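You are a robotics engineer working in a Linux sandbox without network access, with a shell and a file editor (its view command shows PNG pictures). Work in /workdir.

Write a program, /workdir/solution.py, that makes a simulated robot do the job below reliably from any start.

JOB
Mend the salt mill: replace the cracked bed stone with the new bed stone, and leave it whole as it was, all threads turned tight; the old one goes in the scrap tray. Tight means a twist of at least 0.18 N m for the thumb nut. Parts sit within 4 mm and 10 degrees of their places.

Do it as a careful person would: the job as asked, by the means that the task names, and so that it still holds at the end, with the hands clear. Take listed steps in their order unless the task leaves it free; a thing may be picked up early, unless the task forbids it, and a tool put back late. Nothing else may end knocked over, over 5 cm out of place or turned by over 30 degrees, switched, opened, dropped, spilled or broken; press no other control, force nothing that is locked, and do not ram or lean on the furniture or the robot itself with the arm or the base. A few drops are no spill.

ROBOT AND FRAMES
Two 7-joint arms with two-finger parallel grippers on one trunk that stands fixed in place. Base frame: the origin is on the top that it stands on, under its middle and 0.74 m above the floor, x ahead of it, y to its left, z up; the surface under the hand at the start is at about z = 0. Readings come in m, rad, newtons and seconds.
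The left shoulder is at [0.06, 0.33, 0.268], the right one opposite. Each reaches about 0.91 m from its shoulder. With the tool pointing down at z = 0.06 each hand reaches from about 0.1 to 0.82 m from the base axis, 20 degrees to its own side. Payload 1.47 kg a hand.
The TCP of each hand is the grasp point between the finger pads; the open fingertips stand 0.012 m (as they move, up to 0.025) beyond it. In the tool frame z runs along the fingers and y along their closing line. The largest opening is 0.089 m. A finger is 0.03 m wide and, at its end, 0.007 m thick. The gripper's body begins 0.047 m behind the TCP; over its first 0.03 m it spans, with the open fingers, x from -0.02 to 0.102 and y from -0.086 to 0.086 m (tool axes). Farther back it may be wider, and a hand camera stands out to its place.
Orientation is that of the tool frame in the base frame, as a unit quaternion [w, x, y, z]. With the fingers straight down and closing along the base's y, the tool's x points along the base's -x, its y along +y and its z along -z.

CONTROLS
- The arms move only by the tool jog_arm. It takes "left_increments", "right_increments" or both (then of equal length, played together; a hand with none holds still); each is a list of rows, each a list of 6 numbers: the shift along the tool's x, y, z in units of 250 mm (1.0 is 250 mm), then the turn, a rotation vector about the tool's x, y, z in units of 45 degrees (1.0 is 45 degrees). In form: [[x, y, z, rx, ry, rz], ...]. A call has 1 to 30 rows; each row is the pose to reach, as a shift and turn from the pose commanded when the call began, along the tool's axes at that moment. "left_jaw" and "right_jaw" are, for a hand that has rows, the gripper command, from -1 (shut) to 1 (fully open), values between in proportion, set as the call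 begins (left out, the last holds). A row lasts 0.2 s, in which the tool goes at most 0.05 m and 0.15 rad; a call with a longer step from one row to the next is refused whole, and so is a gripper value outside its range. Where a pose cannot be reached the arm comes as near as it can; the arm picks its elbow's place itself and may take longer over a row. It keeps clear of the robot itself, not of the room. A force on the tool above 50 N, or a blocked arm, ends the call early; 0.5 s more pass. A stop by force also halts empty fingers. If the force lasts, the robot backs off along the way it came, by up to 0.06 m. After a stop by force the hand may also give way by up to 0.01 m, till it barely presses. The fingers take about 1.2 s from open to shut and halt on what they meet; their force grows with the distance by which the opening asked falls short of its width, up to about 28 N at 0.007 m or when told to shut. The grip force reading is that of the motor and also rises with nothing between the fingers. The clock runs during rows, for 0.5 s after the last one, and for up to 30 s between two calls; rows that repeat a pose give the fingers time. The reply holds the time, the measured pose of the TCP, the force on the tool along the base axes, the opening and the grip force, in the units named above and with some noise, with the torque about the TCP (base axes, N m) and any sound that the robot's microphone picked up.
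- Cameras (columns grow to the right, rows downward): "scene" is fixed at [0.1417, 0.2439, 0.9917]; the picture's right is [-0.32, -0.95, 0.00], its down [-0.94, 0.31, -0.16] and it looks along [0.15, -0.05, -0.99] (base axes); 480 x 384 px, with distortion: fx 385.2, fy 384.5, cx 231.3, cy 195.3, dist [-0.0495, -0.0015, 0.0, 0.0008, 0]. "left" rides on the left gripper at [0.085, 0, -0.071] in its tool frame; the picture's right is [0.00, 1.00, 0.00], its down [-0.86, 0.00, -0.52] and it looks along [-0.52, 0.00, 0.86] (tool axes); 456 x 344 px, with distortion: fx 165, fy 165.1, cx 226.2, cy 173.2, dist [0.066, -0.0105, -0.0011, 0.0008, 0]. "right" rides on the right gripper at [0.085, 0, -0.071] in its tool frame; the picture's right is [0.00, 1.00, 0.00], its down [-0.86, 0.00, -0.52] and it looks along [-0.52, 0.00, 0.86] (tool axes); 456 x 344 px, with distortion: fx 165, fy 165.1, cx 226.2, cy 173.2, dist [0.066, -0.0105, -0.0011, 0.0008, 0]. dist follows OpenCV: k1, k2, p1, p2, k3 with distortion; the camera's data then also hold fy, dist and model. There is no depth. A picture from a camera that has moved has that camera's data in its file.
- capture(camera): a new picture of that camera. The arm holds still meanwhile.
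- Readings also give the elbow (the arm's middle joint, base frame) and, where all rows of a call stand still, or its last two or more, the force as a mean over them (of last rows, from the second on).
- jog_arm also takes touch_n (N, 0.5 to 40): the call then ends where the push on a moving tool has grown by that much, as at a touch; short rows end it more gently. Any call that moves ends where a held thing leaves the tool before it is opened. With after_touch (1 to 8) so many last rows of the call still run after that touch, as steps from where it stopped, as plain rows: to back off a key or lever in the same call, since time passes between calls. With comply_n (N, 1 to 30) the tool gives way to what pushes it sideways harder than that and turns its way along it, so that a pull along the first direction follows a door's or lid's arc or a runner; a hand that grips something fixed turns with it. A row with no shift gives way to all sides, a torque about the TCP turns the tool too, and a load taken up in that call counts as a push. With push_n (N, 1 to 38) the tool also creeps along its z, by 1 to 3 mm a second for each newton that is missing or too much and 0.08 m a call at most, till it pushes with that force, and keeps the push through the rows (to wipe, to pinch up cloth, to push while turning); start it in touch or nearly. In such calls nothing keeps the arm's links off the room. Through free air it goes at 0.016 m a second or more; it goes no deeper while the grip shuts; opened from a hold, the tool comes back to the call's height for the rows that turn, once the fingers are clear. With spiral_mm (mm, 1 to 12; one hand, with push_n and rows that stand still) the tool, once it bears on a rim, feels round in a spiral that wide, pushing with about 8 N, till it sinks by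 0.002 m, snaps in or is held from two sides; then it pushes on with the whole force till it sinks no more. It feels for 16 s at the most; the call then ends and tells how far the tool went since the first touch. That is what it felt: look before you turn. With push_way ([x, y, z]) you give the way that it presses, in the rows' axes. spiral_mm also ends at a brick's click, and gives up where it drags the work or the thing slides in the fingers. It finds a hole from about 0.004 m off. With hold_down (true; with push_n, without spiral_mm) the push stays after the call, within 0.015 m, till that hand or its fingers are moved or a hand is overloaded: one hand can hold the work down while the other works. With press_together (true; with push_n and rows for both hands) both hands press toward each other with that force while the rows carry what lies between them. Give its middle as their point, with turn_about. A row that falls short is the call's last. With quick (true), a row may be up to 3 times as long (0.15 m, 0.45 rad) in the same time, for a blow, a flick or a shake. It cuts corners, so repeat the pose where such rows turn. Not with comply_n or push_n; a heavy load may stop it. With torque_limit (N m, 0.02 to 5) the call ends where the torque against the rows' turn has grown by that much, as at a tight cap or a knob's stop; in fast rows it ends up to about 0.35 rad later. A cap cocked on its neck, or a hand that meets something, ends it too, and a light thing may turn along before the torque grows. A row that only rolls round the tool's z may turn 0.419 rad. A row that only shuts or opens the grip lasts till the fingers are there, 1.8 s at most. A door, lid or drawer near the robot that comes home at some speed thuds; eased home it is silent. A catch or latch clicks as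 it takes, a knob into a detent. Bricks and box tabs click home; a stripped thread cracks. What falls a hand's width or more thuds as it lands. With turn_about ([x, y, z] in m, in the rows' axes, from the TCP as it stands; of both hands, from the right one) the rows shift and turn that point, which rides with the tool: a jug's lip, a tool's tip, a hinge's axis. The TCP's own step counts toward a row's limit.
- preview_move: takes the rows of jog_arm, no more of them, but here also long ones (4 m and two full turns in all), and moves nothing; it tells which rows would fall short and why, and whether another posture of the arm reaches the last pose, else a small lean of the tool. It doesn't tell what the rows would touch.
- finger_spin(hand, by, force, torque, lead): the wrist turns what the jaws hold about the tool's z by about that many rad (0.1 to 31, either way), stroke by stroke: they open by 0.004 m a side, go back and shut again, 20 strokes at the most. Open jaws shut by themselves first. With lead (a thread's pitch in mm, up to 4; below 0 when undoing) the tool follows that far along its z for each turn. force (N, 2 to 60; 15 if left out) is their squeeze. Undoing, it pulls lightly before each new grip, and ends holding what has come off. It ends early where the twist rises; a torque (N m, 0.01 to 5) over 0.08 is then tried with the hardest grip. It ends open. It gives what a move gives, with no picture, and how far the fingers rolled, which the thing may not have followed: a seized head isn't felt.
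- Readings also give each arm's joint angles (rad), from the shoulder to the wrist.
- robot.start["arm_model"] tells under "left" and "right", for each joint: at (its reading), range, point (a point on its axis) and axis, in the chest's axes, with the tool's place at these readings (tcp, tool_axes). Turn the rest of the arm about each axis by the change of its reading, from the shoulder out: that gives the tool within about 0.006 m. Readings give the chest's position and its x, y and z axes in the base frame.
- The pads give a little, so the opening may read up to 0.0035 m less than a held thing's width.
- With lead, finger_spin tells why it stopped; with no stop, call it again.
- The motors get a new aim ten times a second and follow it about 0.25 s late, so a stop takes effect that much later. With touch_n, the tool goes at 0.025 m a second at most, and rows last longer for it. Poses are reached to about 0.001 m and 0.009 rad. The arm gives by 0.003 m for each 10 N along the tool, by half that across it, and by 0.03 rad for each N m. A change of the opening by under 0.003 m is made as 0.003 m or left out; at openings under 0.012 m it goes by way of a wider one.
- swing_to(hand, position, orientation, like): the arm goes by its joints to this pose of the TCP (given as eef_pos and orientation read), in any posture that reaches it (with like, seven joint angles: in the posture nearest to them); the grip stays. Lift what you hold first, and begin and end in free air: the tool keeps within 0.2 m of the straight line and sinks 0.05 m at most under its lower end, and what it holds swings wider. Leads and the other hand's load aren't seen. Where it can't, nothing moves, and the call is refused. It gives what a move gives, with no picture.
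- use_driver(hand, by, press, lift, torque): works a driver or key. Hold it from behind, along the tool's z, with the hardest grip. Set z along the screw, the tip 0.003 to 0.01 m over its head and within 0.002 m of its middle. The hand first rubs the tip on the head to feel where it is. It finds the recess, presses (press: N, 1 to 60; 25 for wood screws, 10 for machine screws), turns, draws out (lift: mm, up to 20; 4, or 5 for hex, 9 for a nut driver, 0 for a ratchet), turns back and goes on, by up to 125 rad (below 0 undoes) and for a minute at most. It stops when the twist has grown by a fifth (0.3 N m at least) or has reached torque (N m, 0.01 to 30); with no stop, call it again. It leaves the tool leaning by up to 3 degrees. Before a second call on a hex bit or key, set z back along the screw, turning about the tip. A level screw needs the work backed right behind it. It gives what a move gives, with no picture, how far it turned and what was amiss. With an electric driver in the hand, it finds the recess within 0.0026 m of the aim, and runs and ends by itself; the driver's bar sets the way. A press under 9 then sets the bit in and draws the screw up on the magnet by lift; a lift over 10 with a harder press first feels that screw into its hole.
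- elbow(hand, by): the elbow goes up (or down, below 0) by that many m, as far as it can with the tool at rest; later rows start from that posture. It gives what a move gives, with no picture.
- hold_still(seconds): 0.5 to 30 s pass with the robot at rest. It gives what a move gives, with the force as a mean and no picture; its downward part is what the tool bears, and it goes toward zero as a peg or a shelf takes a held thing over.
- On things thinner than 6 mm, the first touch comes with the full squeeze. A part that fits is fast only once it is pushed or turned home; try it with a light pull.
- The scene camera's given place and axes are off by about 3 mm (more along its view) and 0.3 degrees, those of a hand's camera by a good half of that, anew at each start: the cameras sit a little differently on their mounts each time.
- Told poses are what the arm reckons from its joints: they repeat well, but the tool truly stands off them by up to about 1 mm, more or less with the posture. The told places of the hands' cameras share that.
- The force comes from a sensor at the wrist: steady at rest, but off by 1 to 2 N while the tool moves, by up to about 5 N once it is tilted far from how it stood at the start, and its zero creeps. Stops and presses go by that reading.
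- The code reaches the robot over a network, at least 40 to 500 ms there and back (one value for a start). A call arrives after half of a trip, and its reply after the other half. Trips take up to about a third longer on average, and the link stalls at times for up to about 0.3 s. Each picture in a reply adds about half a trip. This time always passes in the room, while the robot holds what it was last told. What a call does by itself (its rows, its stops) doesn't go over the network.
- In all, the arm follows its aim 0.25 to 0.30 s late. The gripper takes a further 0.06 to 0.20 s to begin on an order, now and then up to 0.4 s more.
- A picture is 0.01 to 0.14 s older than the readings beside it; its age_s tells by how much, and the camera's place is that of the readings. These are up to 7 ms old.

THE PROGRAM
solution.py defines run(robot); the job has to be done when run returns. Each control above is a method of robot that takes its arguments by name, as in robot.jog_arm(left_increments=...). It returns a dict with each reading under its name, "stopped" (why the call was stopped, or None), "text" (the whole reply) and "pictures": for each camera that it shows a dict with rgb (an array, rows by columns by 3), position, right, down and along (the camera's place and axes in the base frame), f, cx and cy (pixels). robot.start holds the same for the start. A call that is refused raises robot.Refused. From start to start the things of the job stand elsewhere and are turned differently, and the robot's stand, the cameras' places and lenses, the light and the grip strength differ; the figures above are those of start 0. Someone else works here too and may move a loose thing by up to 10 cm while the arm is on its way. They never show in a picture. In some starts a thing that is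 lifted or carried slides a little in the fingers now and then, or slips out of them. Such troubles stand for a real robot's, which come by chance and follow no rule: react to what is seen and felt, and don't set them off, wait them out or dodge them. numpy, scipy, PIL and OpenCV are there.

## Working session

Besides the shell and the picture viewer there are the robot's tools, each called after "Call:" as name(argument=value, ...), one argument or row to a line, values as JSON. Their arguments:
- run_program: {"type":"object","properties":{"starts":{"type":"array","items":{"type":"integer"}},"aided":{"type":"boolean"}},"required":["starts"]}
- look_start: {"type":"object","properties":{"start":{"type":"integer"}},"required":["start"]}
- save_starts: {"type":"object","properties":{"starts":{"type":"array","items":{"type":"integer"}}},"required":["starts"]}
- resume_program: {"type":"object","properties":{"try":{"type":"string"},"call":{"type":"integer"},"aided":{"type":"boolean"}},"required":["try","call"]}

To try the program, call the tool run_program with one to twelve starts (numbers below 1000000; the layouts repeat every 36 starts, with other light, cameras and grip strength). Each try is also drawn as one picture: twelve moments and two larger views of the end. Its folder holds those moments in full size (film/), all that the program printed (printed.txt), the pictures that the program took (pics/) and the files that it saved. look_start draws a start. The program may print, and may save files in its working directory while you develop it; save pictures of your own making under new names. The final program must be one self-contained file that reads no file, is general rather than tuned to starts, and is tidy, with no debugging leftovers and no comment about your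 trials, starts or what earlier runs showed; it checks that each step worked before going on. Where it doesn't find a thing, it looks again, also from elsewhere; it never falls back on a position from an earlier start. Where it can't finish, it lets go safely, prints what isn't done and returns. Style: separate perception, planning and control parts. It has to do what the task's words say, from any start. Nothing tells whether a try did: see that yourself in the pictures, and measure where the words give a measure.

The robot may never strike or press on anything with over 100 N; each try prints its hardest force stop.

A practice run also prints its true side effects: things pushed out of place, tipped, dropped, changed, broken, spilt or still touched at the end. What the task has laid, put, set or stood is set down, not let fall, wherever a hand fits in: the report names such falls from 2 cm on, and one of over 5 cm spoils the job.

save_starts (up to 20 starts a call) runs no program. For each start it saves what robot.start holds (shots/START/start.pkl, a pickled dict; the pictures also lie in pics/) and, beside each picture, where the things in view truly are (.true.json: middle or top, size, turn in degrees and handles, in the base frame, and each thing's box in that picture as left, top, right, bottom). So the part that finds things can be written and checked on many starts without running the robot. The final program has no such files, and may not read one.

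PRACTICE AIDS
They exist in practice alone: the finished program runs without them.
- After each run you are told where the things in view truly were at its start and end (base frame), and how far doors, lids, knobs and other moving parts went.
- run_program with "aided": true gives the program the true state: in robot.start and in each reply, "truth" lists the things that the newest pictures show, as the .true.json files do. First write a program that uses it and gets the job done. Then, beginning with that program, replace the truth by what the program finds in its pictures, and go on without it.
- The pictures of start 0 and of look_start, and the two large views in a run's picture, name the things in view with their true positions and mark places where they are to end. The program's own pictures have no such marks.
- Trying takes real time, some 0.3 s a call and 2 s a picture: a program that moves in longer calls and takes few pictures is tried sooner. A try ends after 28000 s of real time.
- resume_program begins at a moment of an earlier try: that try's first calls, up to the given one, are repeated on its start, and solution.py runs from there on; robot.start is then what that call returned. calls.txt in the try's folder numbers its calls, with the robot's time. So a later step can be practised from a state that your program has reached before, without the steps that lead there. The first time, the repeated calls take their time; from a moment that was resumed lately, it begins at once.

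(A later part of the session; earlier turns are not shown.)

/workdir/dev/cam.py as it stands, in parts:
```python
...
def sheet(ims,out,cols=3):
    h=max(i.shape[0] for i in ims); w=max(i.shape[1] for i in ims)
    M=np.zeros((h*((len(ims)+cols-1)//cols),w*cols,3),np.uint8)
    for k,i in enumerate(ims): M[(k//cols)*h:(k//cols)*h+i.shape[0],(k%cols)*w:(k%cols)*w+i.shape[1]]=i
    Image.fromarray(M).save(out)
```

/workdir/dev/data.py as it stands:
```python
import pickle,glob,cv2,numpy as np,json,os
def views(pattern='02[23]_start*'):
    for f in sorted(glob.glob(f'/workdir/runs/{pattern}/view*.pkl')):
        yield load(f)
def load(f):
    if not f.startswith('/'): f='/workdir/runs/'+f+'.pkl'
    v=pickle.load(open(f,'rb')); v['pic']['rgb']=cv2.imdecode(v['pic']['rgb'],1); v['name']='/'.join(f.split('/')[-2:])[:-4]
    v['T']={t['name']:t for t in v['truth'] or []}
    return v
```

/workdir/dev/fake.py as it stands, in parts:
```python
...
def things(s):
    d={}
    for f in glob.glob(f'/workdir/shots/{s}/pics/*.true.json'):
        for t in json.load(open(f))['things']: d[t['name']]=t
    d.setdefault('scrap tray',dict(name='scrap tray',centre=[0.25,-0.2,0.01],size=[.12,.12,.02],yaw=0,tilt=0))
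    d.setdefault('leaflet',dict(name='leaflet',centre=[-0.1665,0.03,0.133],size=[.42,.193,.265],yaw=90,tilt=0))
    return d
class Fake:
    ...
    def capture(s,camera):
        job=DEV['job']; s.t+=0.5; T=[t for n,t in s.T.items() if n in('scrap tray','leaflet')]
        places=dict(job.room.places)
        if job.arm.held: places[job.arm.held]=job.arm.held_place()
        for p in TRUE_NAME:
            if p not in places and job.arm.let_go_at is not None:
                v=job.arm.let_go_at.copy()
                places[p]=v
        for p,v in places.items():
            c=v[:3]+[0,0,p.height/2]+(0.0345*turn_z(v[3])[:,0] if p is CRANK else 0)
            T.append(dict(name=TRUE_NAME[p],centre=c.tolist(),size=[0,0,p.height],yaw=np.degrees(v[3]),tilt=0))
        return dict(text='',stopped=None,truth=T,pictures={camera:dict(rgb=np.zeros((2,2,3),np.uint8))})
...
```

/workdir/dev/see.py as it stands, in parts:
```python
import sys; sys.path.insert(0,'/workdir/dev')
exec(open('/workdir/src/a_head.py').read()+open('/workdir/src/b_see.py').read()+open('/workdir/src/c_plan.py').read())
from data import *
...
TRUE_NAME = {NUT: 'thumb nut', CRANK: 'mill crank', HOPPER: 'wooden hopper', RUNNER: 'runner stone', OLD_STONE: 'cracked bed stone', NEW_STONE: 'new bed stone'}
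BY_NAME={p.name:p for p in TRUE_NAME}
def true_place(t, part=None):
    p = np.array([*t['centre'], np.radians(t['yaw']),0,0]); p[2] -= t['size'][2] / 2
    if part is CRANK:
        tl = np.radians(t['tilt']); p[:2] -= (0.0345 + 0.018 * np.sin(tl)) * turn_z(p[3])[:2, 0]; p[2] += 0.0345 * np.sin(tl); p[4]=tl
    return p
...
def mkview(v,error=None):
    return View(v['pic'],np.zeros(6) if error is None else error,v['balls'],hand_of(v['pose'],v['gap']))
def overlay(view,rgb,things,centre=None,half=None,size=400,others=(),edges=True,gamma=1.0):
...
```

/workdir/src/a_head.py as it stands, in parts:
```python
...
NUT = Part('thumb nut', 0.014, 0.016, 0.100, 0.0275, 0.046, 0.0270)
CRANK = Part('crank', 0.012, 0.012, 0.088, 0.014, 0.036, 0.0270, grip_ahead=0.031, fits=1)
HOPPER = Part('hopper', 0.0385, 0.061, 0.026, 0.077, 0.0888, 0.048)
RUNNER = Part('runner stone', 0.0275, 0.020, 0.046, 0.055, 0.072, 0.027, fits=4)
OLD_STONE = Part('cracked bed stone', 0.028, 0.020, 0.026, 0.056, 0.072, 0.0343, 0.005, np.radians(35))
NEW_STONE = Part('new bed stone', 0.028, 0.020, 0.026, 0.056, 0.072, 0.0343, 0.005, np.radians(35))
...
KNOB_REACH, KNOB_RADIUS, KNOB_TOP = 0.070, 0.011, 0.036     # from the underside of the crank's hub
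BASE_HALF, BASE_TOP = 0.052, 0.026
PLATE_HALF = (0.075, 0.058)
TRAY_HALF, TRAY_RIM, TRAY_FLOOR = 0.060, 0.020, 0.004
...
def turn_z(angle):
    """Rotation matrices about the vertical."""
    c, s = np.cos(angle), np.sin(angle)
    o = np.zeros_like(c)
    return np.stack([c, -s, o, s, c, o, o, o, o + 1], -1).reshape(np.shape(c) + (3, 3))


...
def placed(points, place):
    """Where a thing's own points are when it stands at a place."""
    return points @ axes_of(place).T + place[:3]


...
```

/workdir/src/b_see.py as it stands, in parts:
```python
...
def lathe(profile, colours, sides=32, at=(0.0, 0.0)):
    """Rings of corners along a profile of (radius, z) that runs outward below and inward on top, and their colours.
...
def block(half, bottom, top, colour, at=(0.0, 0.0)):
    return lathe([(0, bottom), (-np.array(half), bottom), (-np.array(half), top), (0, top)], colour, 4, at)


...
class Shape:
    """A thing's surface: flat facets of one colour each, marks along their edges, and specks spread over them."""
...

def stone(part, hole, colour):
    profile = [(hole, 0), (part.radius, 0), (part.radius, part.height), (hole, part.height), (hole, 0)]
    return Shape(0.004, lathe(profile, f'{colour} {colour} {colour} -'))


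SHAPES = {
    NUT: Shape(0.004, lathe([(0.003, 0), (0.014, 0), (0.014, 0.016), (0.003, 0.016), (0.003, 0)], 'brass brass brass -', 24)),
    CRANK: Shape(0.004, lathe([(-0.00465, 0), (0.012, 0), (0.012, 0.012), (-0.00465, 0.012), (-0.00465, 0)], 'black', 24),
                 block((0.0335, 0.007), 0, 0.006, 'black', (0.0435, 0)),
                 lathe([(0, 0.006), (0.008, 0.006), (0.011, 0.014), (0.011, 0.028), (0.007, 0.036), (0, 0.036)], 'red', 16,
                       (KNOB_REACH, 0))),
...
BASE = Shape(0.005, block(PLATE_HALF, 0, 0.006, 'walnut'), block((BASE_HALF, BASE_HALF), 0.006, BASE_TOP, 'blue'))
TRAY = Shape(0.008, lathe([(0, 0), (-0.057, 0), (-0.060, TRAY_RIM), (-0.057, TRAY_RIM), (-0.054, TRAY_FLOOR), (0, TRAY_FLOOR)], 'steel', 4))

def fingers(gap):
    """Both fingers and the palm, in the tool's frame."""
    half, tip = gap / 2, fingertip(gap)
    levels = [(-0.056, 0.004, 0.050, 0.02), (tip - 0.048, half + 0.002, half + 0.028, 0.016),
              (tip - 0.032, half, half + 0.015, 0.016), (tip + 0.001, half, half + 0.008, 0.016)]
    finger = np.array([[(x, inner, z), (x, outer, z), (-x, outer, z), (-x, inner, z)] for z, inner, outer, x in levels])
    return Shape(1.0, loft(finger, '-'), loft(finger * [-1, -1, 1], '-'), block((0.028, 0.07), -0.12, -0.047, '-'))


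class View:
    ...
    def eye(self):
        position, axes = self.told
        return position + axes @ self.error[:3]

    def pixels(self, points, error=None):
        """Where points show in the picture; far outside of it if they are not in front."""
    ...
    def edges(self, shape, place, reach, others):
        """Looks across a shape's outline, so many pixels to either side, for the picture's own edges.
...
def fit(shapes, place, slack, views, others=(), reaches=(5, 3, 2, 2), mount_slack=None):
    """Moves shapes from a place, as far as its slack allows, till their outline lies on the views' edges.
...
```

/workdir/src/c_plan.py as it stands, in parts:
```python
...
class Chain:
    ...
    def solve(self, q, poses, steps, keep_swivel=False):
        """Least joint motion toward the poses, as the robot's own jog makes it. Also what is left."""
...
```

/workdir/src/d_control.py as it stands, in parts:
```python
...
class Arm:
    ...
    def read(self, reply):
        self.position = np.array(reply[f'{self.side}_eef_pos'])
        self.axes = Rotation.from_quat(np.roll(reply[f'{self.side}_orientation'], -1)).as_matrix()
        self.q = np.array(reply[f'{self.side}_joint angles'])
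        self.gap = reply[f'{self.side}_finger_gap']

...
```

View /workdir/dev/v.png

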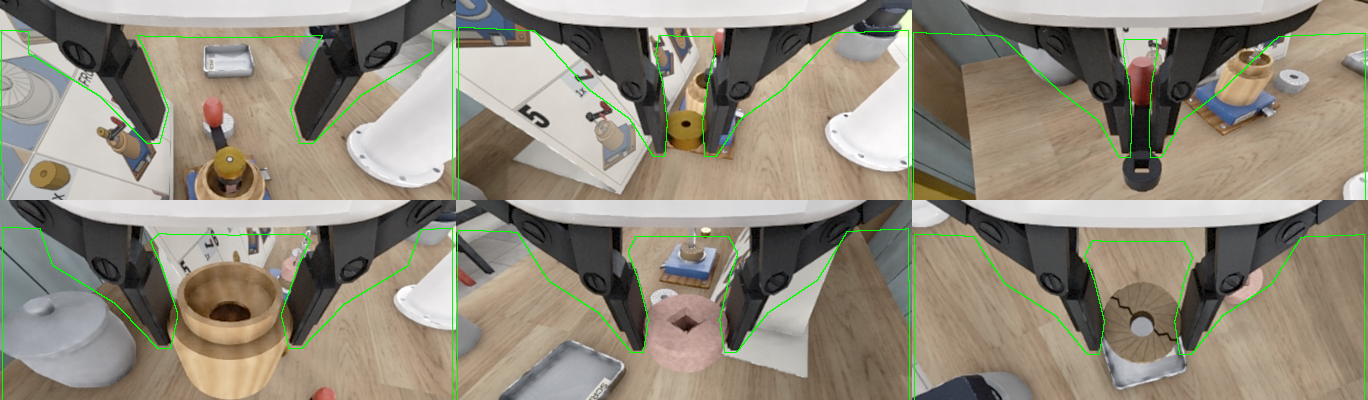

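```bash
cd /workdir && cat >> dev/see.py <<'EOF'
def lift(z): return np.array([0,0,z,0,0,0.])
def others_of(v,skip=None):
    o=[(SHAPES[BY_NAME[n]],np.r_[p,0,0][:6]) for n,p in v['places'].items() if BY_NAME[n] is not skip]
    if v['held'] and BY_NAME[v['held']] is not skip: o.append((SHAPES[BY_NAME[v['held']]],np.r_[v['held_place'],0,0][:6]))
    return o
MOUNT_SLACK=[0.002]*3+[0.004]*3
def calibrate(V):
    C=[v for v in V if v['caller'][-2]=='get_ready' or 'get_ready' in v['caller'][-3:]]; err=np.zeros(6); W=[mkview(v,err) for v in C]
    m=np.r_[C[0]['mill'],0,0][:6]; o=[(SHAPES[p],m+lift(p.seat)) for p in (CRANK,HOPPER,NUT)]+[(BASE,m)]
    r=fit([(BASE,lift(0)),(SHAPES[NUT],lift(NUT.seat))],m,[0.01,0.01,0,0.05,0,0],W,o[:2],(6,4,3,2,2),MOUNT_SLACK)
    return err,r,m,W,C
RUNS=sorted({f.split('/')[-2] for f in glob.glob('/workdir/runs/02[23]*/view001.pkl')})
EOF
cat > dev/t.py <<'EOF'
exec(open('/workdir/dev/see.py').read())
import collections,time
acc=collections.defaultdict(list)
def rings(name,shape,place,w,others,centre=(0,0),square=False):
    e=w.edges(shape,place,3,others)
    if e is None: return
    p0=w.pixels(placed(e.marks,place)); c=np.zeros((len(e.marks),3))
    if shape is SHAPES[CRANK]: c[e.marks[:,0]>0.05,0]=0.07
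    rel=(e.marks-c)*[1,1,0]; rad=np.linalg.norm(rel,axis=1); u=rel/rad[:,None]
    sq=np.abs(rel).max(1); issq=square|((shape is SHAPES[RUNNER])&(rad<0.012))|((shape is SHAPES[CRANK])&(rad<0.008)&(c[:,0]==0))
    u=np.where(issq[:,None],np.sign(rel)*(np.abs(rel)==sq[:,None]),u); rad=np.where(issq,sq,rad)
    if shape is BASE: ax=np.abs(e.runs if 0 else e.normals)[:,0]*0; k=np.argmax(np.abs(rel[:,:2])/np.where(e.marks[:,2:]<0.0061,PLATE_HALF,1),1); u=np.eye(3)[k]*np.sign(rel); rad=np.abs((u*rel).sum(1))
    J=np.column_stack([((w.pixels(placed(e.marks+d*1e-4,place))-p0)*e.normals).sum(1)/0.1 for d in (u,np.array([0,0,1.]))])
    for i in range(len(rad)): acc[name,int(c[i,0]>0),round(rad[i]*2000)/2,round(e.marks[i,2]*1000,1)].append((*J[i],e.offsets[i],e.strengths[i]*min(1,e.lengths[i]/4)))
errs=collections.defaultdict(list)
for run in RUNS:
    V=list(views(run)); t0=time.time(); err,r,m,W,C=calibrate(V)
    print(run,'mount',(err[:3]*1000).round(1),np.degrees(err[3:]).round(2),'mill',((r-m)[:2]*1000).round(2),np.degrees((r-m)[3]).round(2),round(time.time()-t0,1))
    o=[(SHAPES[p],r+lift(p.seat)) for p in (CRANK,HOPPER)]
    for w in W:
        rings('base',BASE,r,w,o,square=True); rings('nut on',SHAPES[NUT],r+lift(0.1),w,o)
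    for v in V:
        w=mkview(v,err); step=v['step']
        part=next((p for p in TRUE_NAME if p.name in step),None)
        if part is None or TRUE_NAME[part] not in v['T']: continue
        t=v['T'][TRUE_NAME[part]]
        if t['tilt']>3: continue
        tp=true_place(t,part); o=others_of(v,part); held=bool(v['held'])
        if not held and tp[2]>0.01: continue
        if not held: tp[2]=0.004*(part is OLD_STONE)
        else: tp[2]=v['held_place'][2]
        f=fit([(SHAPES[part],lift(0))],tp,[0.005,0.005,0.0003*held,0.1*bool(part.fits),0,0],[w],o,(4,3,2,2))
        rings(part.name,SHAPES[part],f,w,o)
        errs[part.name,held,bool(w.eye[2]-tp[2]>0.17)].append(np.r_[(f-tp)[:3]@turn_z(v['pose'][3])*1000,np.degrees(f-tp)[3]])
        if 'scrap tray' in v['T'] and part is OLD_STONE:
            tp=true_place(v['T']['scrap tray']); o=[(SHAPES[part],f)]; f=fit([(TRAY,lift(0))],tp,[0.005,0.005,0,0.1,0,0],[w],o); rings('tray',TRAY,f,w,o,square=True)
for k,x in sorted(errs.items()): print(k,len(x),np.mean(x,0).round(2),np.std(x,0).round(2))
for k,x in sorted(acc.items()):
    x=np.array(x)
    if x[:,3].sum()<60: continue
    d=np.zeros(2)
    for sc in (2,1,0.6,0.6):
        wt=x[:,3]/(1+((x[:,2]-x[:,:2]@d)/sc)**2)**2; d=np.linalg.solve((x[:,:2].T*wt)@x[:,:2]+2*np.eye(2),(x[:,:2].T*wt)@x[:,2])
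    print(k,len(x),'dr,dz',d.round(2),'inl',round(wt.sum()/x[:,3].sum(),2),'str',x[:,3].mean().round(2))
EOF
python3 dev/t.py
```

```text
022_start23 mount [ 0.5  2.8 -2.2] [-0.08 -0.01 -0.02] mill [ 0.02 -1.03] 0.25 0.1
022_start26 mount [-0.8  0.2 -2.2] [-0.21  0.18  0.13] mill [-1.47  0.97] 0.8 0.1
023_start12 mount [-2.   0.2 -0.3] [-0.11  0.07  0.08] mill [-0.94 -0.09] -0.09 0.1
023_start16 mount [1.3 0.9 4.5] [-0.16 -0.01 -0.04] mill [0.63 0.64] 0.08 0.1
023_start26 mount [-0.9  0.2 -2.2] [-0.25  0.17  0.13] mill [-1.4   0.85] 0.75 0.1
023_start30 mount [ 1.4  3.4 -1.7] [-0.05 -0.01 -0.04] mill [-0.44 -0.28] 0.09 0.1
023_start31 mount [-0.2  1.7 -4. ] [-0.13  0.04  0.04] mill [-1.18  0.5 ] 0.02 0.1
023_start35 mount [-0.6  1.6 -3.2] [-0.    0.06  0.05] mill [ 1.16 -0.49] 0.07 0.1
023_start4 mount [-0.1  0.  -0.8] [-0.27  0.09  0.06] mill [-0.15  0.07] 0.12 0.1
023_start9 mount [0.5 0.6 2.5] [-0.17  0.09  0.04] mill [ 0.92 -0.27] -0.1 0.1
('cracked bed stone', False, True) 9 [ 0.67 -0.35  0.    0.  ] [0.73 0.55 0.   0.  ]
('cracked bed stone', True, False) 9 [ 0.81 -0.41 -0.08  0.  ] [0.66 0.58 0.03 0.  ]
('crank', False, False) 8 [0.36 0.29 0.   0.02] [0.38 0.56 0.   0.19]
('crank', False, True) 9 [0.26 0.45 0.   0.04] [0.46 0.47 0.   0.18]
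('crank', True, False) 12 [ 0.38  0.24 -0.01 -0.18] [0.45 0.76 0.02 0.7 ]
('hopper', False, False) 9 [-0.06  0.14  0.    0.  ] [0.78 0.52 0.   0.  ]
('hopper', False, True) 9 [-0.65  0.18  0.    0.  ] [0.61 0.5  0.   0.  ]
('hopper', True, False) 17 [ 0.61  0.01 -0.06  0.  ] [0.69 0.56 0.07 0.  ]
('new bed stone', False, False) 2 [ 1.34 -0.56  0.    0.  ] [0.05 0.55 0.   0.  ]
('new bed stone', False, True) 24 [0.37 0.36 0.   0.  ] [0.63 0.76 0.   0.  ]
('new bed stone', True, False) 8 [ 0.36 -0.04  0.    0.  ] [1.12 0.62 0.06 0.  ]
('runner stone', False, False) 9 [-1.67  0.25  0.   -0.15] [0.8  0.67 0.   1.21]
('runner stone', False, True) 9 [-0.81  0.31  0.   -0.02] [0.54 0.67 0.   0.42]
('runner stone', True, False) 17 [-0.96  0.08 -0.04 -0.17] [1.18 0.74 0.05 0.88]
('thumb nut', False, False) 6 [0.25 0.21 0.   0.  ] [0.55 0.81 0.   0.  ]
('thumb nut', False, True) 12 [0.24 0.32 0.   0.  ] [0.48 0.66 0.   0.  ]
('thumb nut', True, False) 16 [ 0.23  0.32 -0.02  0.  ] [0.85 0.71 0.02 0.  ]
('base', 0, 52.0, np.float64(6.0)) 962 dr,dz [-0.17  0.29] inl 0.66 str 0.95
('base', 0, 52.0, np.float64(26.0)) 2681 dr,dz [ 0.22 -0.98] inl 0.56 str 0.94
('base', 0, 58.0, np.float64(0.0)) 630 dr,dz [ 0.89 -0.09] inl 0.28 str 0.72
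('base', 0, 58.0, np.float64(6.0)) 1677 dr,dz [1.26 0.08] inl 0.26 str 0.7
('base', 0, 75.0, np.float64(0.0)) 158 dr,dz [-0.07  0.03] inl 0.74 str 0.81
('base', 0, 75.0, np.float64(6.0)) 1696 dr,dz [-0.03  0.2 ] inl 0.72 str 0.71
('cracked bed stone', 0, 8.5, np.float64(0.0)) 327 dr,dz [0.67 0.33] inl 0.63 str 0.36
('cracked bed stone', 0, 8.5, np.float64(20.0)) 576 dr,dz [ 0.15 -0.47] inl 0.59 str 0.41
('cracked bed stone', 0, 28.0, np.float64(20.0)) 1126 dr,dz [-0.12 -0.79] inl 0.64 str 0.62
('crank', 0, 4.5, np.float64(0.0)) 329 dr,dz [0.15 0.82] inl 0.42 str 0.36
('crank', 0, 4.5, np.float64(12.0)) 696 dr,dz [-0.02 -0.35] inl 0.62 str 0.43
('crank', 0, 12.0, np.float64(0.0)) 291 dr,dz [-0.23  0.1 ] inl 0.73 str 0.83
('crank', 0, 12.0, np.float64(12.0)) 696 dr,dz [-0.11 -0.69] inl 0.58 str 0.74
('crank', 1, 7.0, np.float64(36.0)) 464 dr,dz [0.21 0.24] inl 0.47 str 0.55
('crank', 1, 8.0, np.float64(6.0)) 156 dr,dz [-0.37  1.11] inl 0.35 str 0.68
('hopper', 0, 12.0, np.float64(44.0)) 1000 dr,dz [0.26 0.36] inl 0.36 str 0.59
('hopper', 0, 27.0, np.float64(55.0)) 650 dr,dz [0.23 0.04] inl 0.26 str 0.62
('hopper', 0, 27.0, np.float64(61.0)) 1120 dr,dz [ 0.29 -0.27] inl 0.17 str 0.79
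('hopper', 0, 30.0, np.float64(47.0)) 421 dr,dz [-0.13  0.15] inl 0.22 str 0.54
('hopper', 0, 30.0, np.float64(61.0)) 1120 dr,dz [-0.16 -0.43] inl 0.23 str 0.67
('hopper', 0, 38.5, np.float64(0.0)) 383 dr,dz [-0.13 -0.01] inl 0.56 str 0.77
('hopper', 0, 38.5, np.float64(47.0)) 775 dr,dz [-0.16 -0.22] inl 0.38 str 0.67
('new bed stone', 0, 8.5, np.float64(0.0)) 618 dr,dz [0.4  0.02] inl 0.45 str 0.35
('new bed stone', 0, 8.5, np.float64(20.0)) 1088 dr,dz [-0.05  0.68] inl 0.7 str 0.4
('new bed stone', 0, 28.0, np.float64(20.0)) 2152 dr,dz [ 0.03 -0.28] inl 0.72 str 0.64
('nut on', 0, 3.0, np.float64(16.0)) 1200 dr,dz [-0.25 -0.13] inl 0.51 str 0.21
('nut on', 0, 14.0, np.float64(0.0)) 529 dr,dz [-1.12  2.84] inl 0.54 str 0.79
('nut on', 0, 14.0, np.float64(6.0)) 100 dr,dz [-0.34  0.  ] inl 0.43 str 0.61
('nut on', 0, 14.0, np.float64(10.0)) 100 dr,dz [-0.56  0.  ] inl 0.56 str 0.72
('nut on', 0, 14.0, np.float64(14.0)) 100 dr,dz [-0.34  0.  ] inl 0.63 str 0.75
('nut on', 0, 14.0, np.float64(16.0)) 1200 dr,dz [-0.08  0.08] inl 0.75 str 0.92
('runner stone', 0, 6.0, np.float64(20.0)) 1120 dr,dz [-0.36 -1.51] inl 0.56 str 0.4
('runner stone', 0, 27.5, np.float64(0.0)) 874 dr,dz [-0.38  0.56] inl 0.38 str 0.6
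('runner stone', 0, 27.5, np.float64(20.0)) 2223 dr,dz [ 0.13 -0.11] inl 0.51 str 0.57
('thumb nut', 0, 3.0, np.float64(16.0)) 816 dr,dz [-0.28  0.12] inl 0.71 str 0.2
('thumb nut', 0, 14.0, np.float64(0.0)) 350 dr,dz [-0.04 -0.2 ] inl 0.07 str 0.56
('thumb nut', 0, 14.0, np.float64(16.0)) 781 dr,dz [-0.11 -0.02] inl 0.82 str 0.82
('tray', 0, 54.0, np.float64(4.0)) 745 dr,dz [ 0.01 -0.09] inl 0.18 str 0.73
('tray', 0, 57.0, np.float64(20.0)) 784 dr,dz [-0.18 -0.  ] inl 0.57 str 0.93
('tray', 0, 60.0, np.float64(20.0)) 771 dr,dz [0.2  0.05] inl 0.57 str 0.92
```

```bash
cd /workdir && cat > dev/t2.py <<'EOF'
exec(open('/workdir/dev/see.py').read())
V=list(views('023_start9')); err,r,m,W,C=calibrate(V); ims=[]
o=[(SHAPES[p],r+lift(p.seat)) for p in (CRANK,HOPPER,NUT)]
ims.append(overlay(W[2],C[2]['pic']['rgb'],[(BASE,r)],r[:3]+[0,0,0.02],0.1,400,o))
ims.append(overlay(W[1],C[1]['pic']['rgb'],o[2:],r[:3]+[0,0,0.105],0.025,400,o,gamma=0.6))
for n,part,half in ((8,HOPPER,0.055),(21,HOPPER,0.055),(17,RUNNER,0.04),(30,NUT,0.025),(25,CRANK,0.06),(11,None,0.08)):
    v=V[n-1]; w=mkview(v,err); t=v['T'][TRUE_NAME.get(part,'scrap tray')]; tp=true_place(t,part); sh=SHAPES.get(part,TRAY)
    f=fit([(sh,lift(0))],tp,[0.005,0.005,0,0.1*(part is None or part.fits>0),0,0],[w],[],(4,3,2,2))
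    ims.append(overlay(w,v['pic']['rgb'],[(sh,f)],t['centre'],half,400,gamma=0.7))
sheet(ims,'dev/v.png',4)
EOF
python3 dev/t2.py
```

```text
(no output)
```

View /workdir/dev/v.png

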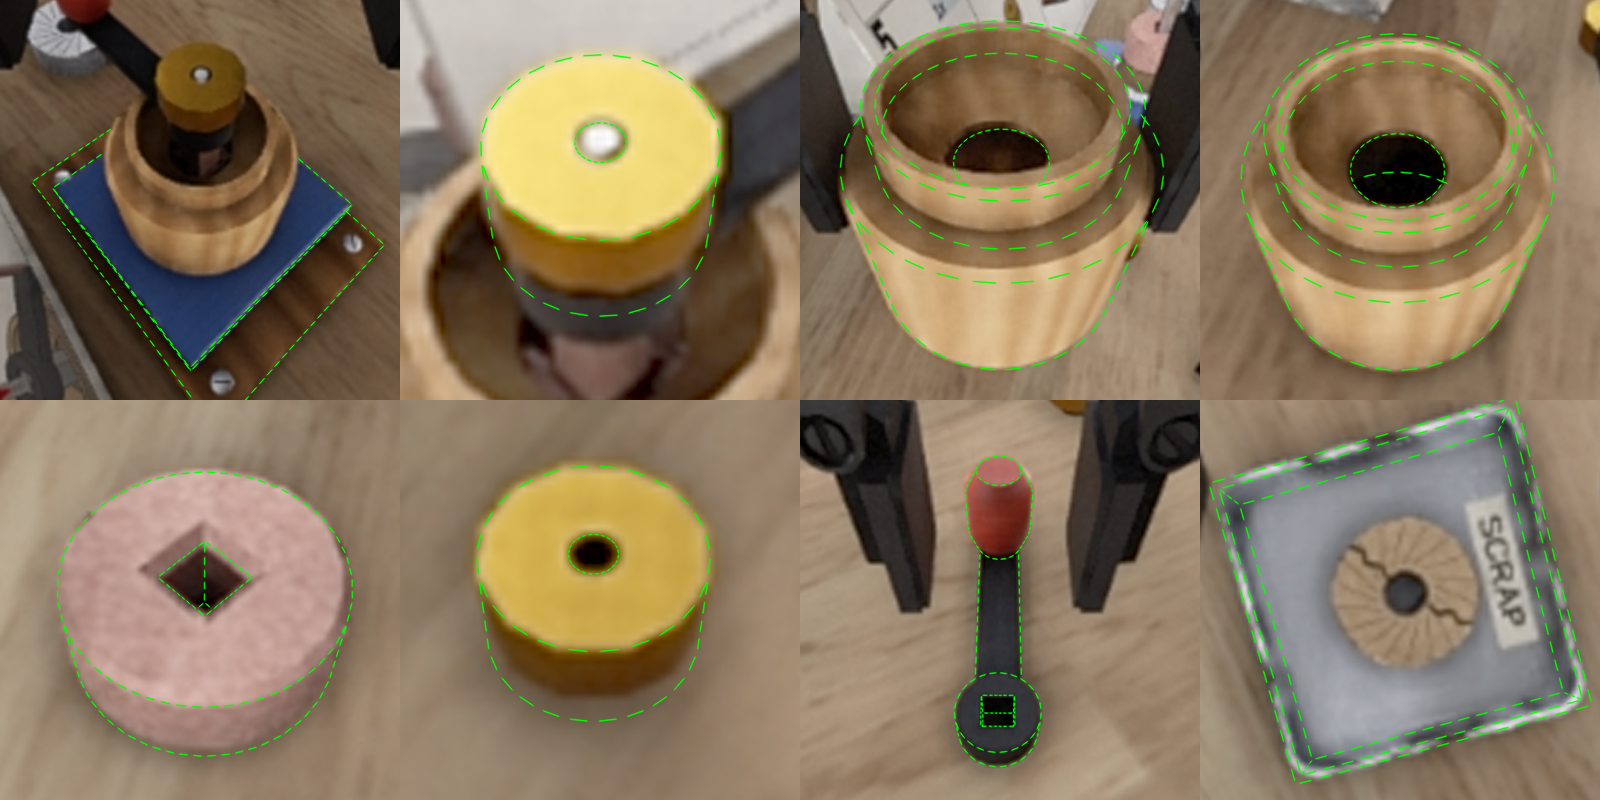

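```bash
cd /workdir && cat > dev/dims.py <<'EOF'
exec(open('/workdir/dev/see.py').read())
import collections
S=collections.defaultdict(list)
for run in RUNS[::1]:
    V=list(views(run)); err,r,m,W,C=calibrate(V)
    o=[(SHAPES[p],r+lift(p.seat)) for p in (CRANK,HOPPER)]
    for w in W[1::2]: S['base'].append((w,r,[0.001,0.001,0,0.01,0,0],o))
    for v in V:
        part=next((p for p in TRUE_NAME if p.name in v['step']),None)
        if part is None or TRUE_NAME[part] not in v['T']: continue
        t=v['T'][TRUE_NAME[part]]
        if t['tilt']>1: continue
        tp=true_place(t,part); held=bool(v['held'])
        if not held and tp[2]>0.01: continue
        tp[2]=v['held_place'][2] if held else 0.004*(part is OLD_STONE)
        S[part.name].append((mkview(v,err),tp,[0.002,0.002,0.0003*held,0.03*bool(part.fits),0,0],[]))
        if part is OLD_STONE and 'scrap tray' in v['T'] and not held: S['tray'].append((mkview(v,err),true_place(v['T']['scrap tray']),[0.002,0.002,0,0.03,0,0],[(SHAPES[part],tp)]))
M={
'hopper':(lambda R,z1,r2,z2,r3,z3,r4,z4,H: Shape(0.008,lathe([(0.0345,0),(R,0),(R,z1),(r2,z2),(r2,H),(r3,H),(r3,z3),(r4,z4),(0.0345,0.040),(0.0345,0)],'beech')),[38.3,50,28.5,51,25.5,55,12,44,61]),
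'thumb nut':(lambda R,z,h,H: Shape(0.004,lathe([(h,0),(0.007,0),(0.007,z),(R,z),(R,H),(h,H),(h,0)],'brass',24)),[13.8,6,2.8,16]),
'runner stone':(lambda R,H,a,b,z,z0: Shape(0.004,lathe([(-b,z0),(R,z0),(R,H),(-a,H),(-b,z),(-b,z0)],'pink')),[27.3,20,8.5,6.2,17,0]),
'new bed stone':(lambda R,H,a: Shape(0.004,lathe([(a,0),(R,0),(R,H),(a,H),(a,0)],'pink')),[28,20,8.5]),
'cracked bed stone':(lambda R,H,a: Shape(0.004,lathe([(a,0),(R,0),(R,H),(a,H),(a,0)],'pink')),[28,20,8.5]),
'crank':(lambda R,H,a,w,t,k0,k1,z1,z2,k2,K,X: Shape(0.004,lathe([(-a,0),(R,0),(R,H),(-a,H),(-a,0)],'black',24),block((0.0335,w),0,t,'black',(0.0435,0)),lathe([(0,t),(k0,t),(k1,z1),(k1,z2),(k2,K),(0,K)],'red',16,(X,0))),[12,12,4.65,7,6,8,11,14,28,7,36,70]),
'base':(lambda a,b,p,h,H: Shape(0.005,block((a,b),0,p,'walnut'),block((h,h),p,H,'blue')),[75,60,6,52,26]),
'tray':(lambda a,b,H,c: Shape(0.008,lathe([(0,0),(-c-0.003,0),(-a,H),(-b,H),(-c,TRAY_FLOOR),(0,TRAY_FLOOR)],'steel',4)),[60,57,20,54]),
}
def score(sh,L,P):
    s=0
    for (w,tp,sl,o),f in zip(L,P):
        e=w.edges(sh,f,2,o)
        if e: s+=(e.strengths*np.exp(-0.5*(e.offsets/0.45)**2)*e.lengths).sum()/e.lengths.sum()
    return s/len(L)
for name in sys.argv[1:]:
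    mk,x=M[name]; x=np.array(x,float); L=S[name][::max(1,len(S[name])//16)]
    for it,steps in enumerate(([-3,-2,-1,1,2,3],[-1,-.5,.5,1],[-.5,-.25,.25,.5],[-.3,-.15,.15,.3])):
        sh=mk(*x/1000); P=[fit([(sh,lift(0))],tp,sl,[w],o,(3,2,2)) for w,tp,sl,o in L]; best=score(sh,L,P)
        for i in range(len(x)):
            c=[(score(mk(*(x+d*np.eye(len(x))[i])/1000),L,P),d) for d in steps]; s,d=max(c)
            if s>best: best=s; x[i]+=d
        print(name,len(L),x.round(2),round(best,3),flush=True)
EOF
(timeout 550 python3 dev/dims.py hopper 'thumb nut' 'new bed stone' tray > /tmp/a.txt & timeout 550 python3 dev/dims.py 'runner stone' crank base 'cracked bed stone' > /tmp/b.txt; wait); cat /tmp/a.txt /tmp/b.txt
```

```text
hopper 18 [38.3 47.  28.5 51.  24.5 58.  12.  44.  61. ] 0.442
hopper 18 [38.3 46.  28.5 51.  24.5 58.  12.5 45.  61. ] 0.489
hopper 18 [38.55 45.5  28.25 50.5  24.5  58.   12.5  45.   61.  ] 0.529
hopper 18 [38.7  45.2  28.25 50.2  24.5  58.   12.5  45.   61.  ] 0.551
thumb nut 17 [13.8  6.   2.8 16. ] 0.727
thumb nut 17 [13.8  5.5  2.8 16. ] 0.746
thumb nut 17 [13.8   5.25  2.8  16.  ] 0.75
thumb nut 17 [13.8   5.25  2.65 16.  ] 0.756
new bed stone 17 [28.  20.   8.5] 0.731
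new bed stone 17 [28.  20.   8.5] 0.731
new bed stone 17 [28.   19.75  8.5 ] 0.731
new bed stone 17 [28.   19.75  8.5 ] 0.732
tray 9 [60. 57. 20. 51.] 0.473
tray 9 [60.5 56.5 20.  51. ] 0.501
tray 9 [60.25 56.75 20.25 51.  ] 0.514
tray 9 [60.25 56.6  20.4  51.  ] 0.517
runner stone 18 [27.3 19.  11.5  6.2 17.   0. ] 0.369
runner stone 18 [27.8 19.  11.5  6.2 17.   1. ] 0.48
runner stone 18 [27.8  19.   11.5   5.95 17.5   1.  ] 0.542
runner stone 18 [27.95 18.85 11.5   5.95 17.5   1.3 ] 0.561
crank 24 [12.   11.    4.65  7.    8.    8.   11.   13.   30.    7.   34.   70.  ] 0.617
crank 24 [12.   11.    4.65  7.    8.    8.   11.   13.   30.    7.   34.   70.  ] 0.655
crank 24 [12.   10.75  4.65  6.75  8.25  8.25 11.   12.75 30.    7.   34.   70.  ] 0.667
crank 24 [12.   10.6   4.65  6.75  8.25  8.4  11.   12.75 30.15  7.15 34.   70.15] 0.673
base 20 [75. 60.  6. 52. 25.] 0.555
base 20 [75.  60.   6.  52.  25.5] 0.558
base 20 [75.   60.    6.25 52.   25.5 ] 0.559
base 20 [74.85 60.    6.4  52.   25.65] 0.559
cracked bed stone 18 [28.  19.   8.5] 0.638
cracked bed stone 18 [28.  18.5  9. ] 0.662
cracked bed stone 18 [28.   18.25  8.75] 0.679
cracked bed stone 18 [28.   18.25  8.9 ] 0.684
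```

```bash
cd /workdir && python3 - <<'EOF'
p='src/b_see.py'; s=open(p).read()
a=s.index("def stone(part"); b=s.index("def fingers(gap)")
s=s[:a]+'''def millimetres(*profile):
    return np.array(profile) / 1000


def bed_stone(colour):
    return Shape(0.004, lathe(millimetres((8.5, 0), (28, 0), (28, 20), (8.5, 20), (8.5, 0)), f'{colour} {colour} {colour} -'))


SHAPES = {
    NUT: Shape(0.004, lathe(millimetres((2.7, 0), (7, 0), (7, 5.5), (13.8, 5.5), (13.8, 16), (2.7, 16), (2.7, 0)),
                            'brass ' * 5 + '-', 24)),
    CRANK: Shape(0.004, lathe(millimetres((-4.65, 0), (12, 0), (12, 12), (-4.65, 12), (-4.65, 0)), 'black', 24),
                 block((0.0335, 0.007), 0.002, 0.008, 'black', (0.0435, 0)),
                 lathe(millimetres((0, 8), (8, 8), (11, 14), (11, 30), (7, 36), (0, 36)), 'red', 16, (KNOB_REACH, 0))),
    HOPPER: Shape(0.008, lathe(millimetres((34.5, 0), (38.5, 0), (38.5, 45.3), (28.2, 50.2), (28.2, 61), (24.5, 61), (24.5, 58),
                                           (12.5, 45), (34.5, 42), (34.5, 0)), 'beech ' * 7 + '- -')),
    RUNNER: Shape(0.004, lathe(millimetres((-6.2, 0), (27.5, 0), (27.5, 20), (-8.4, 20), (-6.2, 16.5), (-6.2, 0)), 'pink ' * 4 + '-')),
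    OLD_STONE: bed_stone('tan'),
    NEW_STONE: bed_stone('white'),
}
BASE = Shape(0.005, block(PLATE_HALF, 0, 0.006, 'walnut'), block((BASE_HALF, BASE_HALF), 0.006, BASE_TOP, 'blue'))
TRAY = Shape(0.008, lathe(millimetres((0, 0), (-55, 0), (-60, 20), (-56.7, 20), (-51, 4), (0, 4)), 'steel', 4))


'''+s[b:]
open(p,'w').write(s)
p='src/a_head.py'; s=open(p).read()
s=s.replace("PLATE_HALF = (0.075, 0.058)","PLATE_HALF = (0.075, 0.060)")
open(p,'w').write(s)
EOF
python3 dev/t.py | sed 's/np.float64//' ; python3 dev/t2.py
```

```text
022_start23 mount [ 0.3  3.2 -2.1] [0.03 0.03 0.01] mill [ 0.04 -1.  ] 0.27 0.1
022_start26 mount [-0.9  0.6 -2.1] [-0.08  0.19  0.14] mill [-1.43  0.98] 0.74 0.1
023_start12 mount [-2.1  0.7 -0.1] [0.02 0.08 0.09] mill [-0.9  -0.08] -0.03 0.1
023_start16 mount [1.3 1.4 4.7] [-0.02  0.   -0.03] mill [0.66 0.64] 0.06 0.1
023_start26 mount [-1.   0.5 -2. ] [-0.12  0.19  0.15] mill [-1.43  0.87] 0.74 0.1
023_start30 mount [ 1.4  3.8 -1.6] [ 0.1   0.01 -0.02] mill [-0.4  -0.28] 0.13 0.1
023_start31 mount [-0.1  2.1 -3.8] [-0.02  0.03  0.03] mill [-1.19  0.48] -0.01 0.1
023_start35 mount [-0.5  2.1 -3.1] [0.14 0.03 0.03] mill [ 1.1  -0.44] 0.05 0.1
023_start4 mount [-0.2  0.4 -0.6] [-0.12  0.09  0.06] mill [-0.19  0.1 ] 0.11 0.1
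023_start9 mount [0.4 0.9 2.7] [-0.05  0.12  0.06] mill [ 0.9  -0.25] -0.08 0.1
('cracked bed stone', False, True) 9 [ 0.44 -0.35  0.    0.  ] [0.74 0.53 0.   0.  ]
('cracked bed stone', True, False) 9 [ 0.91 -0.47 -0.08  0.  ] [0.67 0.64 0.02 0.  ]
('crank', False, False) 8 [0.27 0.27 0.   0.02] [0.33 0.57 0.   0.18]
('crank', False, True) 9 [-0.    0.47  0.    0.02] [0.45 0.48 0.   0.19]
('crank', True, False) 12 [ 0.8   0.21  0.02 -0.12] [0.59 0.79 0.07 0.33]
('hopper', False, False) 9 [0.22 0.37 0.   0.  ] [0.56 0.51 0.   0.  ]
('hopper', False, True) 9 [-0.23  0.25  0.    0.  ] [0.53 0.51 0.   0.  ]
('hopper', True, False) 17 [ 0.09  0.25 -0.03  0.  ] [0.69 0.84 0.23 0.  ]
('new bed stone', False, False) 2 [ 1.31 -0.57  0.    0.  ] [0.05 0.61 0.   0.  ]
('new bed stone', False, True) 24 [0.22 0.36 0.   0.  ] [0.64 0.77 0.   0.  ]
('new bed stone', True, False) 8 [ 0.43 -0.06 -0.03  0.  ] [1.13 0.66 0.06 0.  ]
('runner stone', False, False) 9 [-1.16  0.24  0.   -0.34] [0.89 0.61 0.   1.25]
('runner stone', False, True) 9 [-0.65  0.33  0.   -0.12] [0.62 0.64 0.   0.32]
('runner stone', True, False) 17 [ 0.02  0.18 -0.04 -0.15] [0.87 0.61 0.06 1.45]
('thumb nut', False, False) 6 [0.29 0.16 0.   0.  ] [0.52 0.78 0.   0.  ]
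('thumb nut', False, True) 12 [0.03 0.3  0.   0.  ] [0.49 0.63 0.   0.  ]
('thumb nut', True, False) 16 [0.31 0.28 0.   0.  ] [0.81 0.64 0.03 0.  ]
('base', 0, 52.0, (6.0)) 946 dr,dz [-0.15  0.25] inl 0.65 str 0.95
('base', 0, 52.0, (26.0)) 2712 dr,dz [ 0.23 -1.13] inl 0.57 str 0.93
('base', 0, 60.0, (0.0)) 630 dr,dz [-0.2   0.06] inl 0.48 str 0.7
('base', 0, 60.0, (6.0)) 1816 dr,dz [-0.02 -0.37] inl 0.45 str 0.69
('base', 0, 75.0, (0.0)) 134 dr,dz [-0.07  0.02] inl 0.73 str 0.82
('base', 0, 75.0, (6.0)) 1767 dr,dz [ 0.02 -0.11] inl 0.72 str 0.71
('cracked bed stone', 0, 8.5, (0.0)) 328 dr,dz [0.6  0.28] inl 0.63 str 0.36
('cracked bed stone', 0, 8.5, (20.0)) 576 dr,dz [ 0.13 -0.58] inl 0.59 str 0.41
('cracked bed stone', 0, 28.0, (20.0)) 1127 dr,dz [-0.14 -0.95] inl 0.63 str 0.62
('crank', 0, 4.5, (0.0)) 331 dr,dz [0.12 0.6 ] inl 0.49 str 0.36
('crank', 0, 4.5, (12.0)) 696 dr,dz [-0.02 -0.44] inl 0.62 str 0.42
('crank', 0, 12.0, (0.0)) 290 dr,dz [-0.3  -0.22] inl 0.73 str 0.83
('crank', 0, 12.0, (12.0)) 696 dr,dz [-0.08 -0.83] inl 0.58 str 0.73
('crank', 1, 7.0, (36.0)) 464 dr,dz [0.18 0.15] inl 0.62 str 0.55
('crank', 1, 8.0, (8.0)) 128 dr,dz [0.17 0.16] inl 0.72 str 0.75
('crank', 1, 11.0, (30.0)) 196 dr,dz [-0.05  0.17] inl 0.74 str 0.35
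('hopper', 0, 12.5, (45.0)) 936 dr,dz [ 0.11 -0.27] inl 0.53 str 0.63
('hopper', 0, 24.5, (61.0)) 1120 dr,dz [-0.07  0.01] inl 0.74 str 0.88
('hopper', 0, 28.0, (50.2)) 429 dr,dz [-0.18 -0.24] inl 0.58 str 0.81
('hopper', 0, 28.0, (61.0)) 1120 dr,dz [-0.04  0.06] inl 0.63 str 0.75
('hopper', 0, 38.5, (0.0)) 383 dr,dz [ 0.08 -0.25] inl 0.73 str 0.81
('hopper', 0, 38.5, (45.3)) 823 dr,dz [ 0.27 -1.18] inl 0.49 str 0.64
('new bed stone', 0, 8.5, (0.0)) 620 dr,dz [0.38 0.01] inl 0.46 str 0.35
('new bed stone', 0, 8.5, (20.0)) 1088 dr,dz [-0.06  0.72] inl 0.71 str 0.4
('new bed stone', 0, 28.0, (20.0)) 2150 dr,dz [-0.01 -0.32] inl 0.72 str 0.64
('nut on', 0, 2.5, (16.0)) 1200 dr,dz [-0.18  0.06] inl 0.5 str 0.19
('nut on', 0, 13.5, (5.5)) 530 dr,dz [ 0.   -0.35] inl 0.76 str 0.91
('nut on', 0, 13.5, (16.0)) 1200 dr,dz [0.07 0.17] inl 0.76 str 0.92
('nut on', 0, 14.0, (10.8)) 100 dr,dz [-0.37  0.  ] inl 0.63 str 0.63
('nut on', 0, 14.0, (14.2)) 100 dr,dz [-0.18  0.  ] inl 0.65 str 0.65
('runner stone', 0, 6.0, (16.5)) 351 dr,dz [-0.48  0.07] inl 0.4 str 0.36
('runner stone', 0, 8.5, (20.0)) 1120 dr,dz [0.17 0.7 ] inl 0.33 str 0.44
('runner stone', 0, 27.5, (0.0)) 870 dr,dz [-0.05  0.22] inl 0.52 str 0.6
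('runner stone', 0, 27.5, (20.0)) 2223 dr,dz [ 0.2  -0.65] inl 0.44 str 0.56
('thumb nut', 0, 2.5, (16.0)) 816 dr,dz [-0.01  0.14] inl 0.72 str 0.18
('thumb nut', 0, 13.5, (5.5)) 351 dr,dz [-0.4  -0.68] inl 0.66 str 0.8
('thumb nut', 0, 13.5, (16.0)) 793 dr,dz [ 0.03 -0.01] inl 0.81 str 0.82
('tray', 0, 51.0, (4.0)) 686 dr,dz [0.06 0.03] inl 0.35 str 0.61
('tray', 0, 56.5, (20.0)) 785 dr,dz [-0.04  0.07] inl 0.56 str 0.92
('tray', 0, 60.0, (20.0)) 767 dr,dz [0.17 0.05] inl 0.64 str 0.93
```

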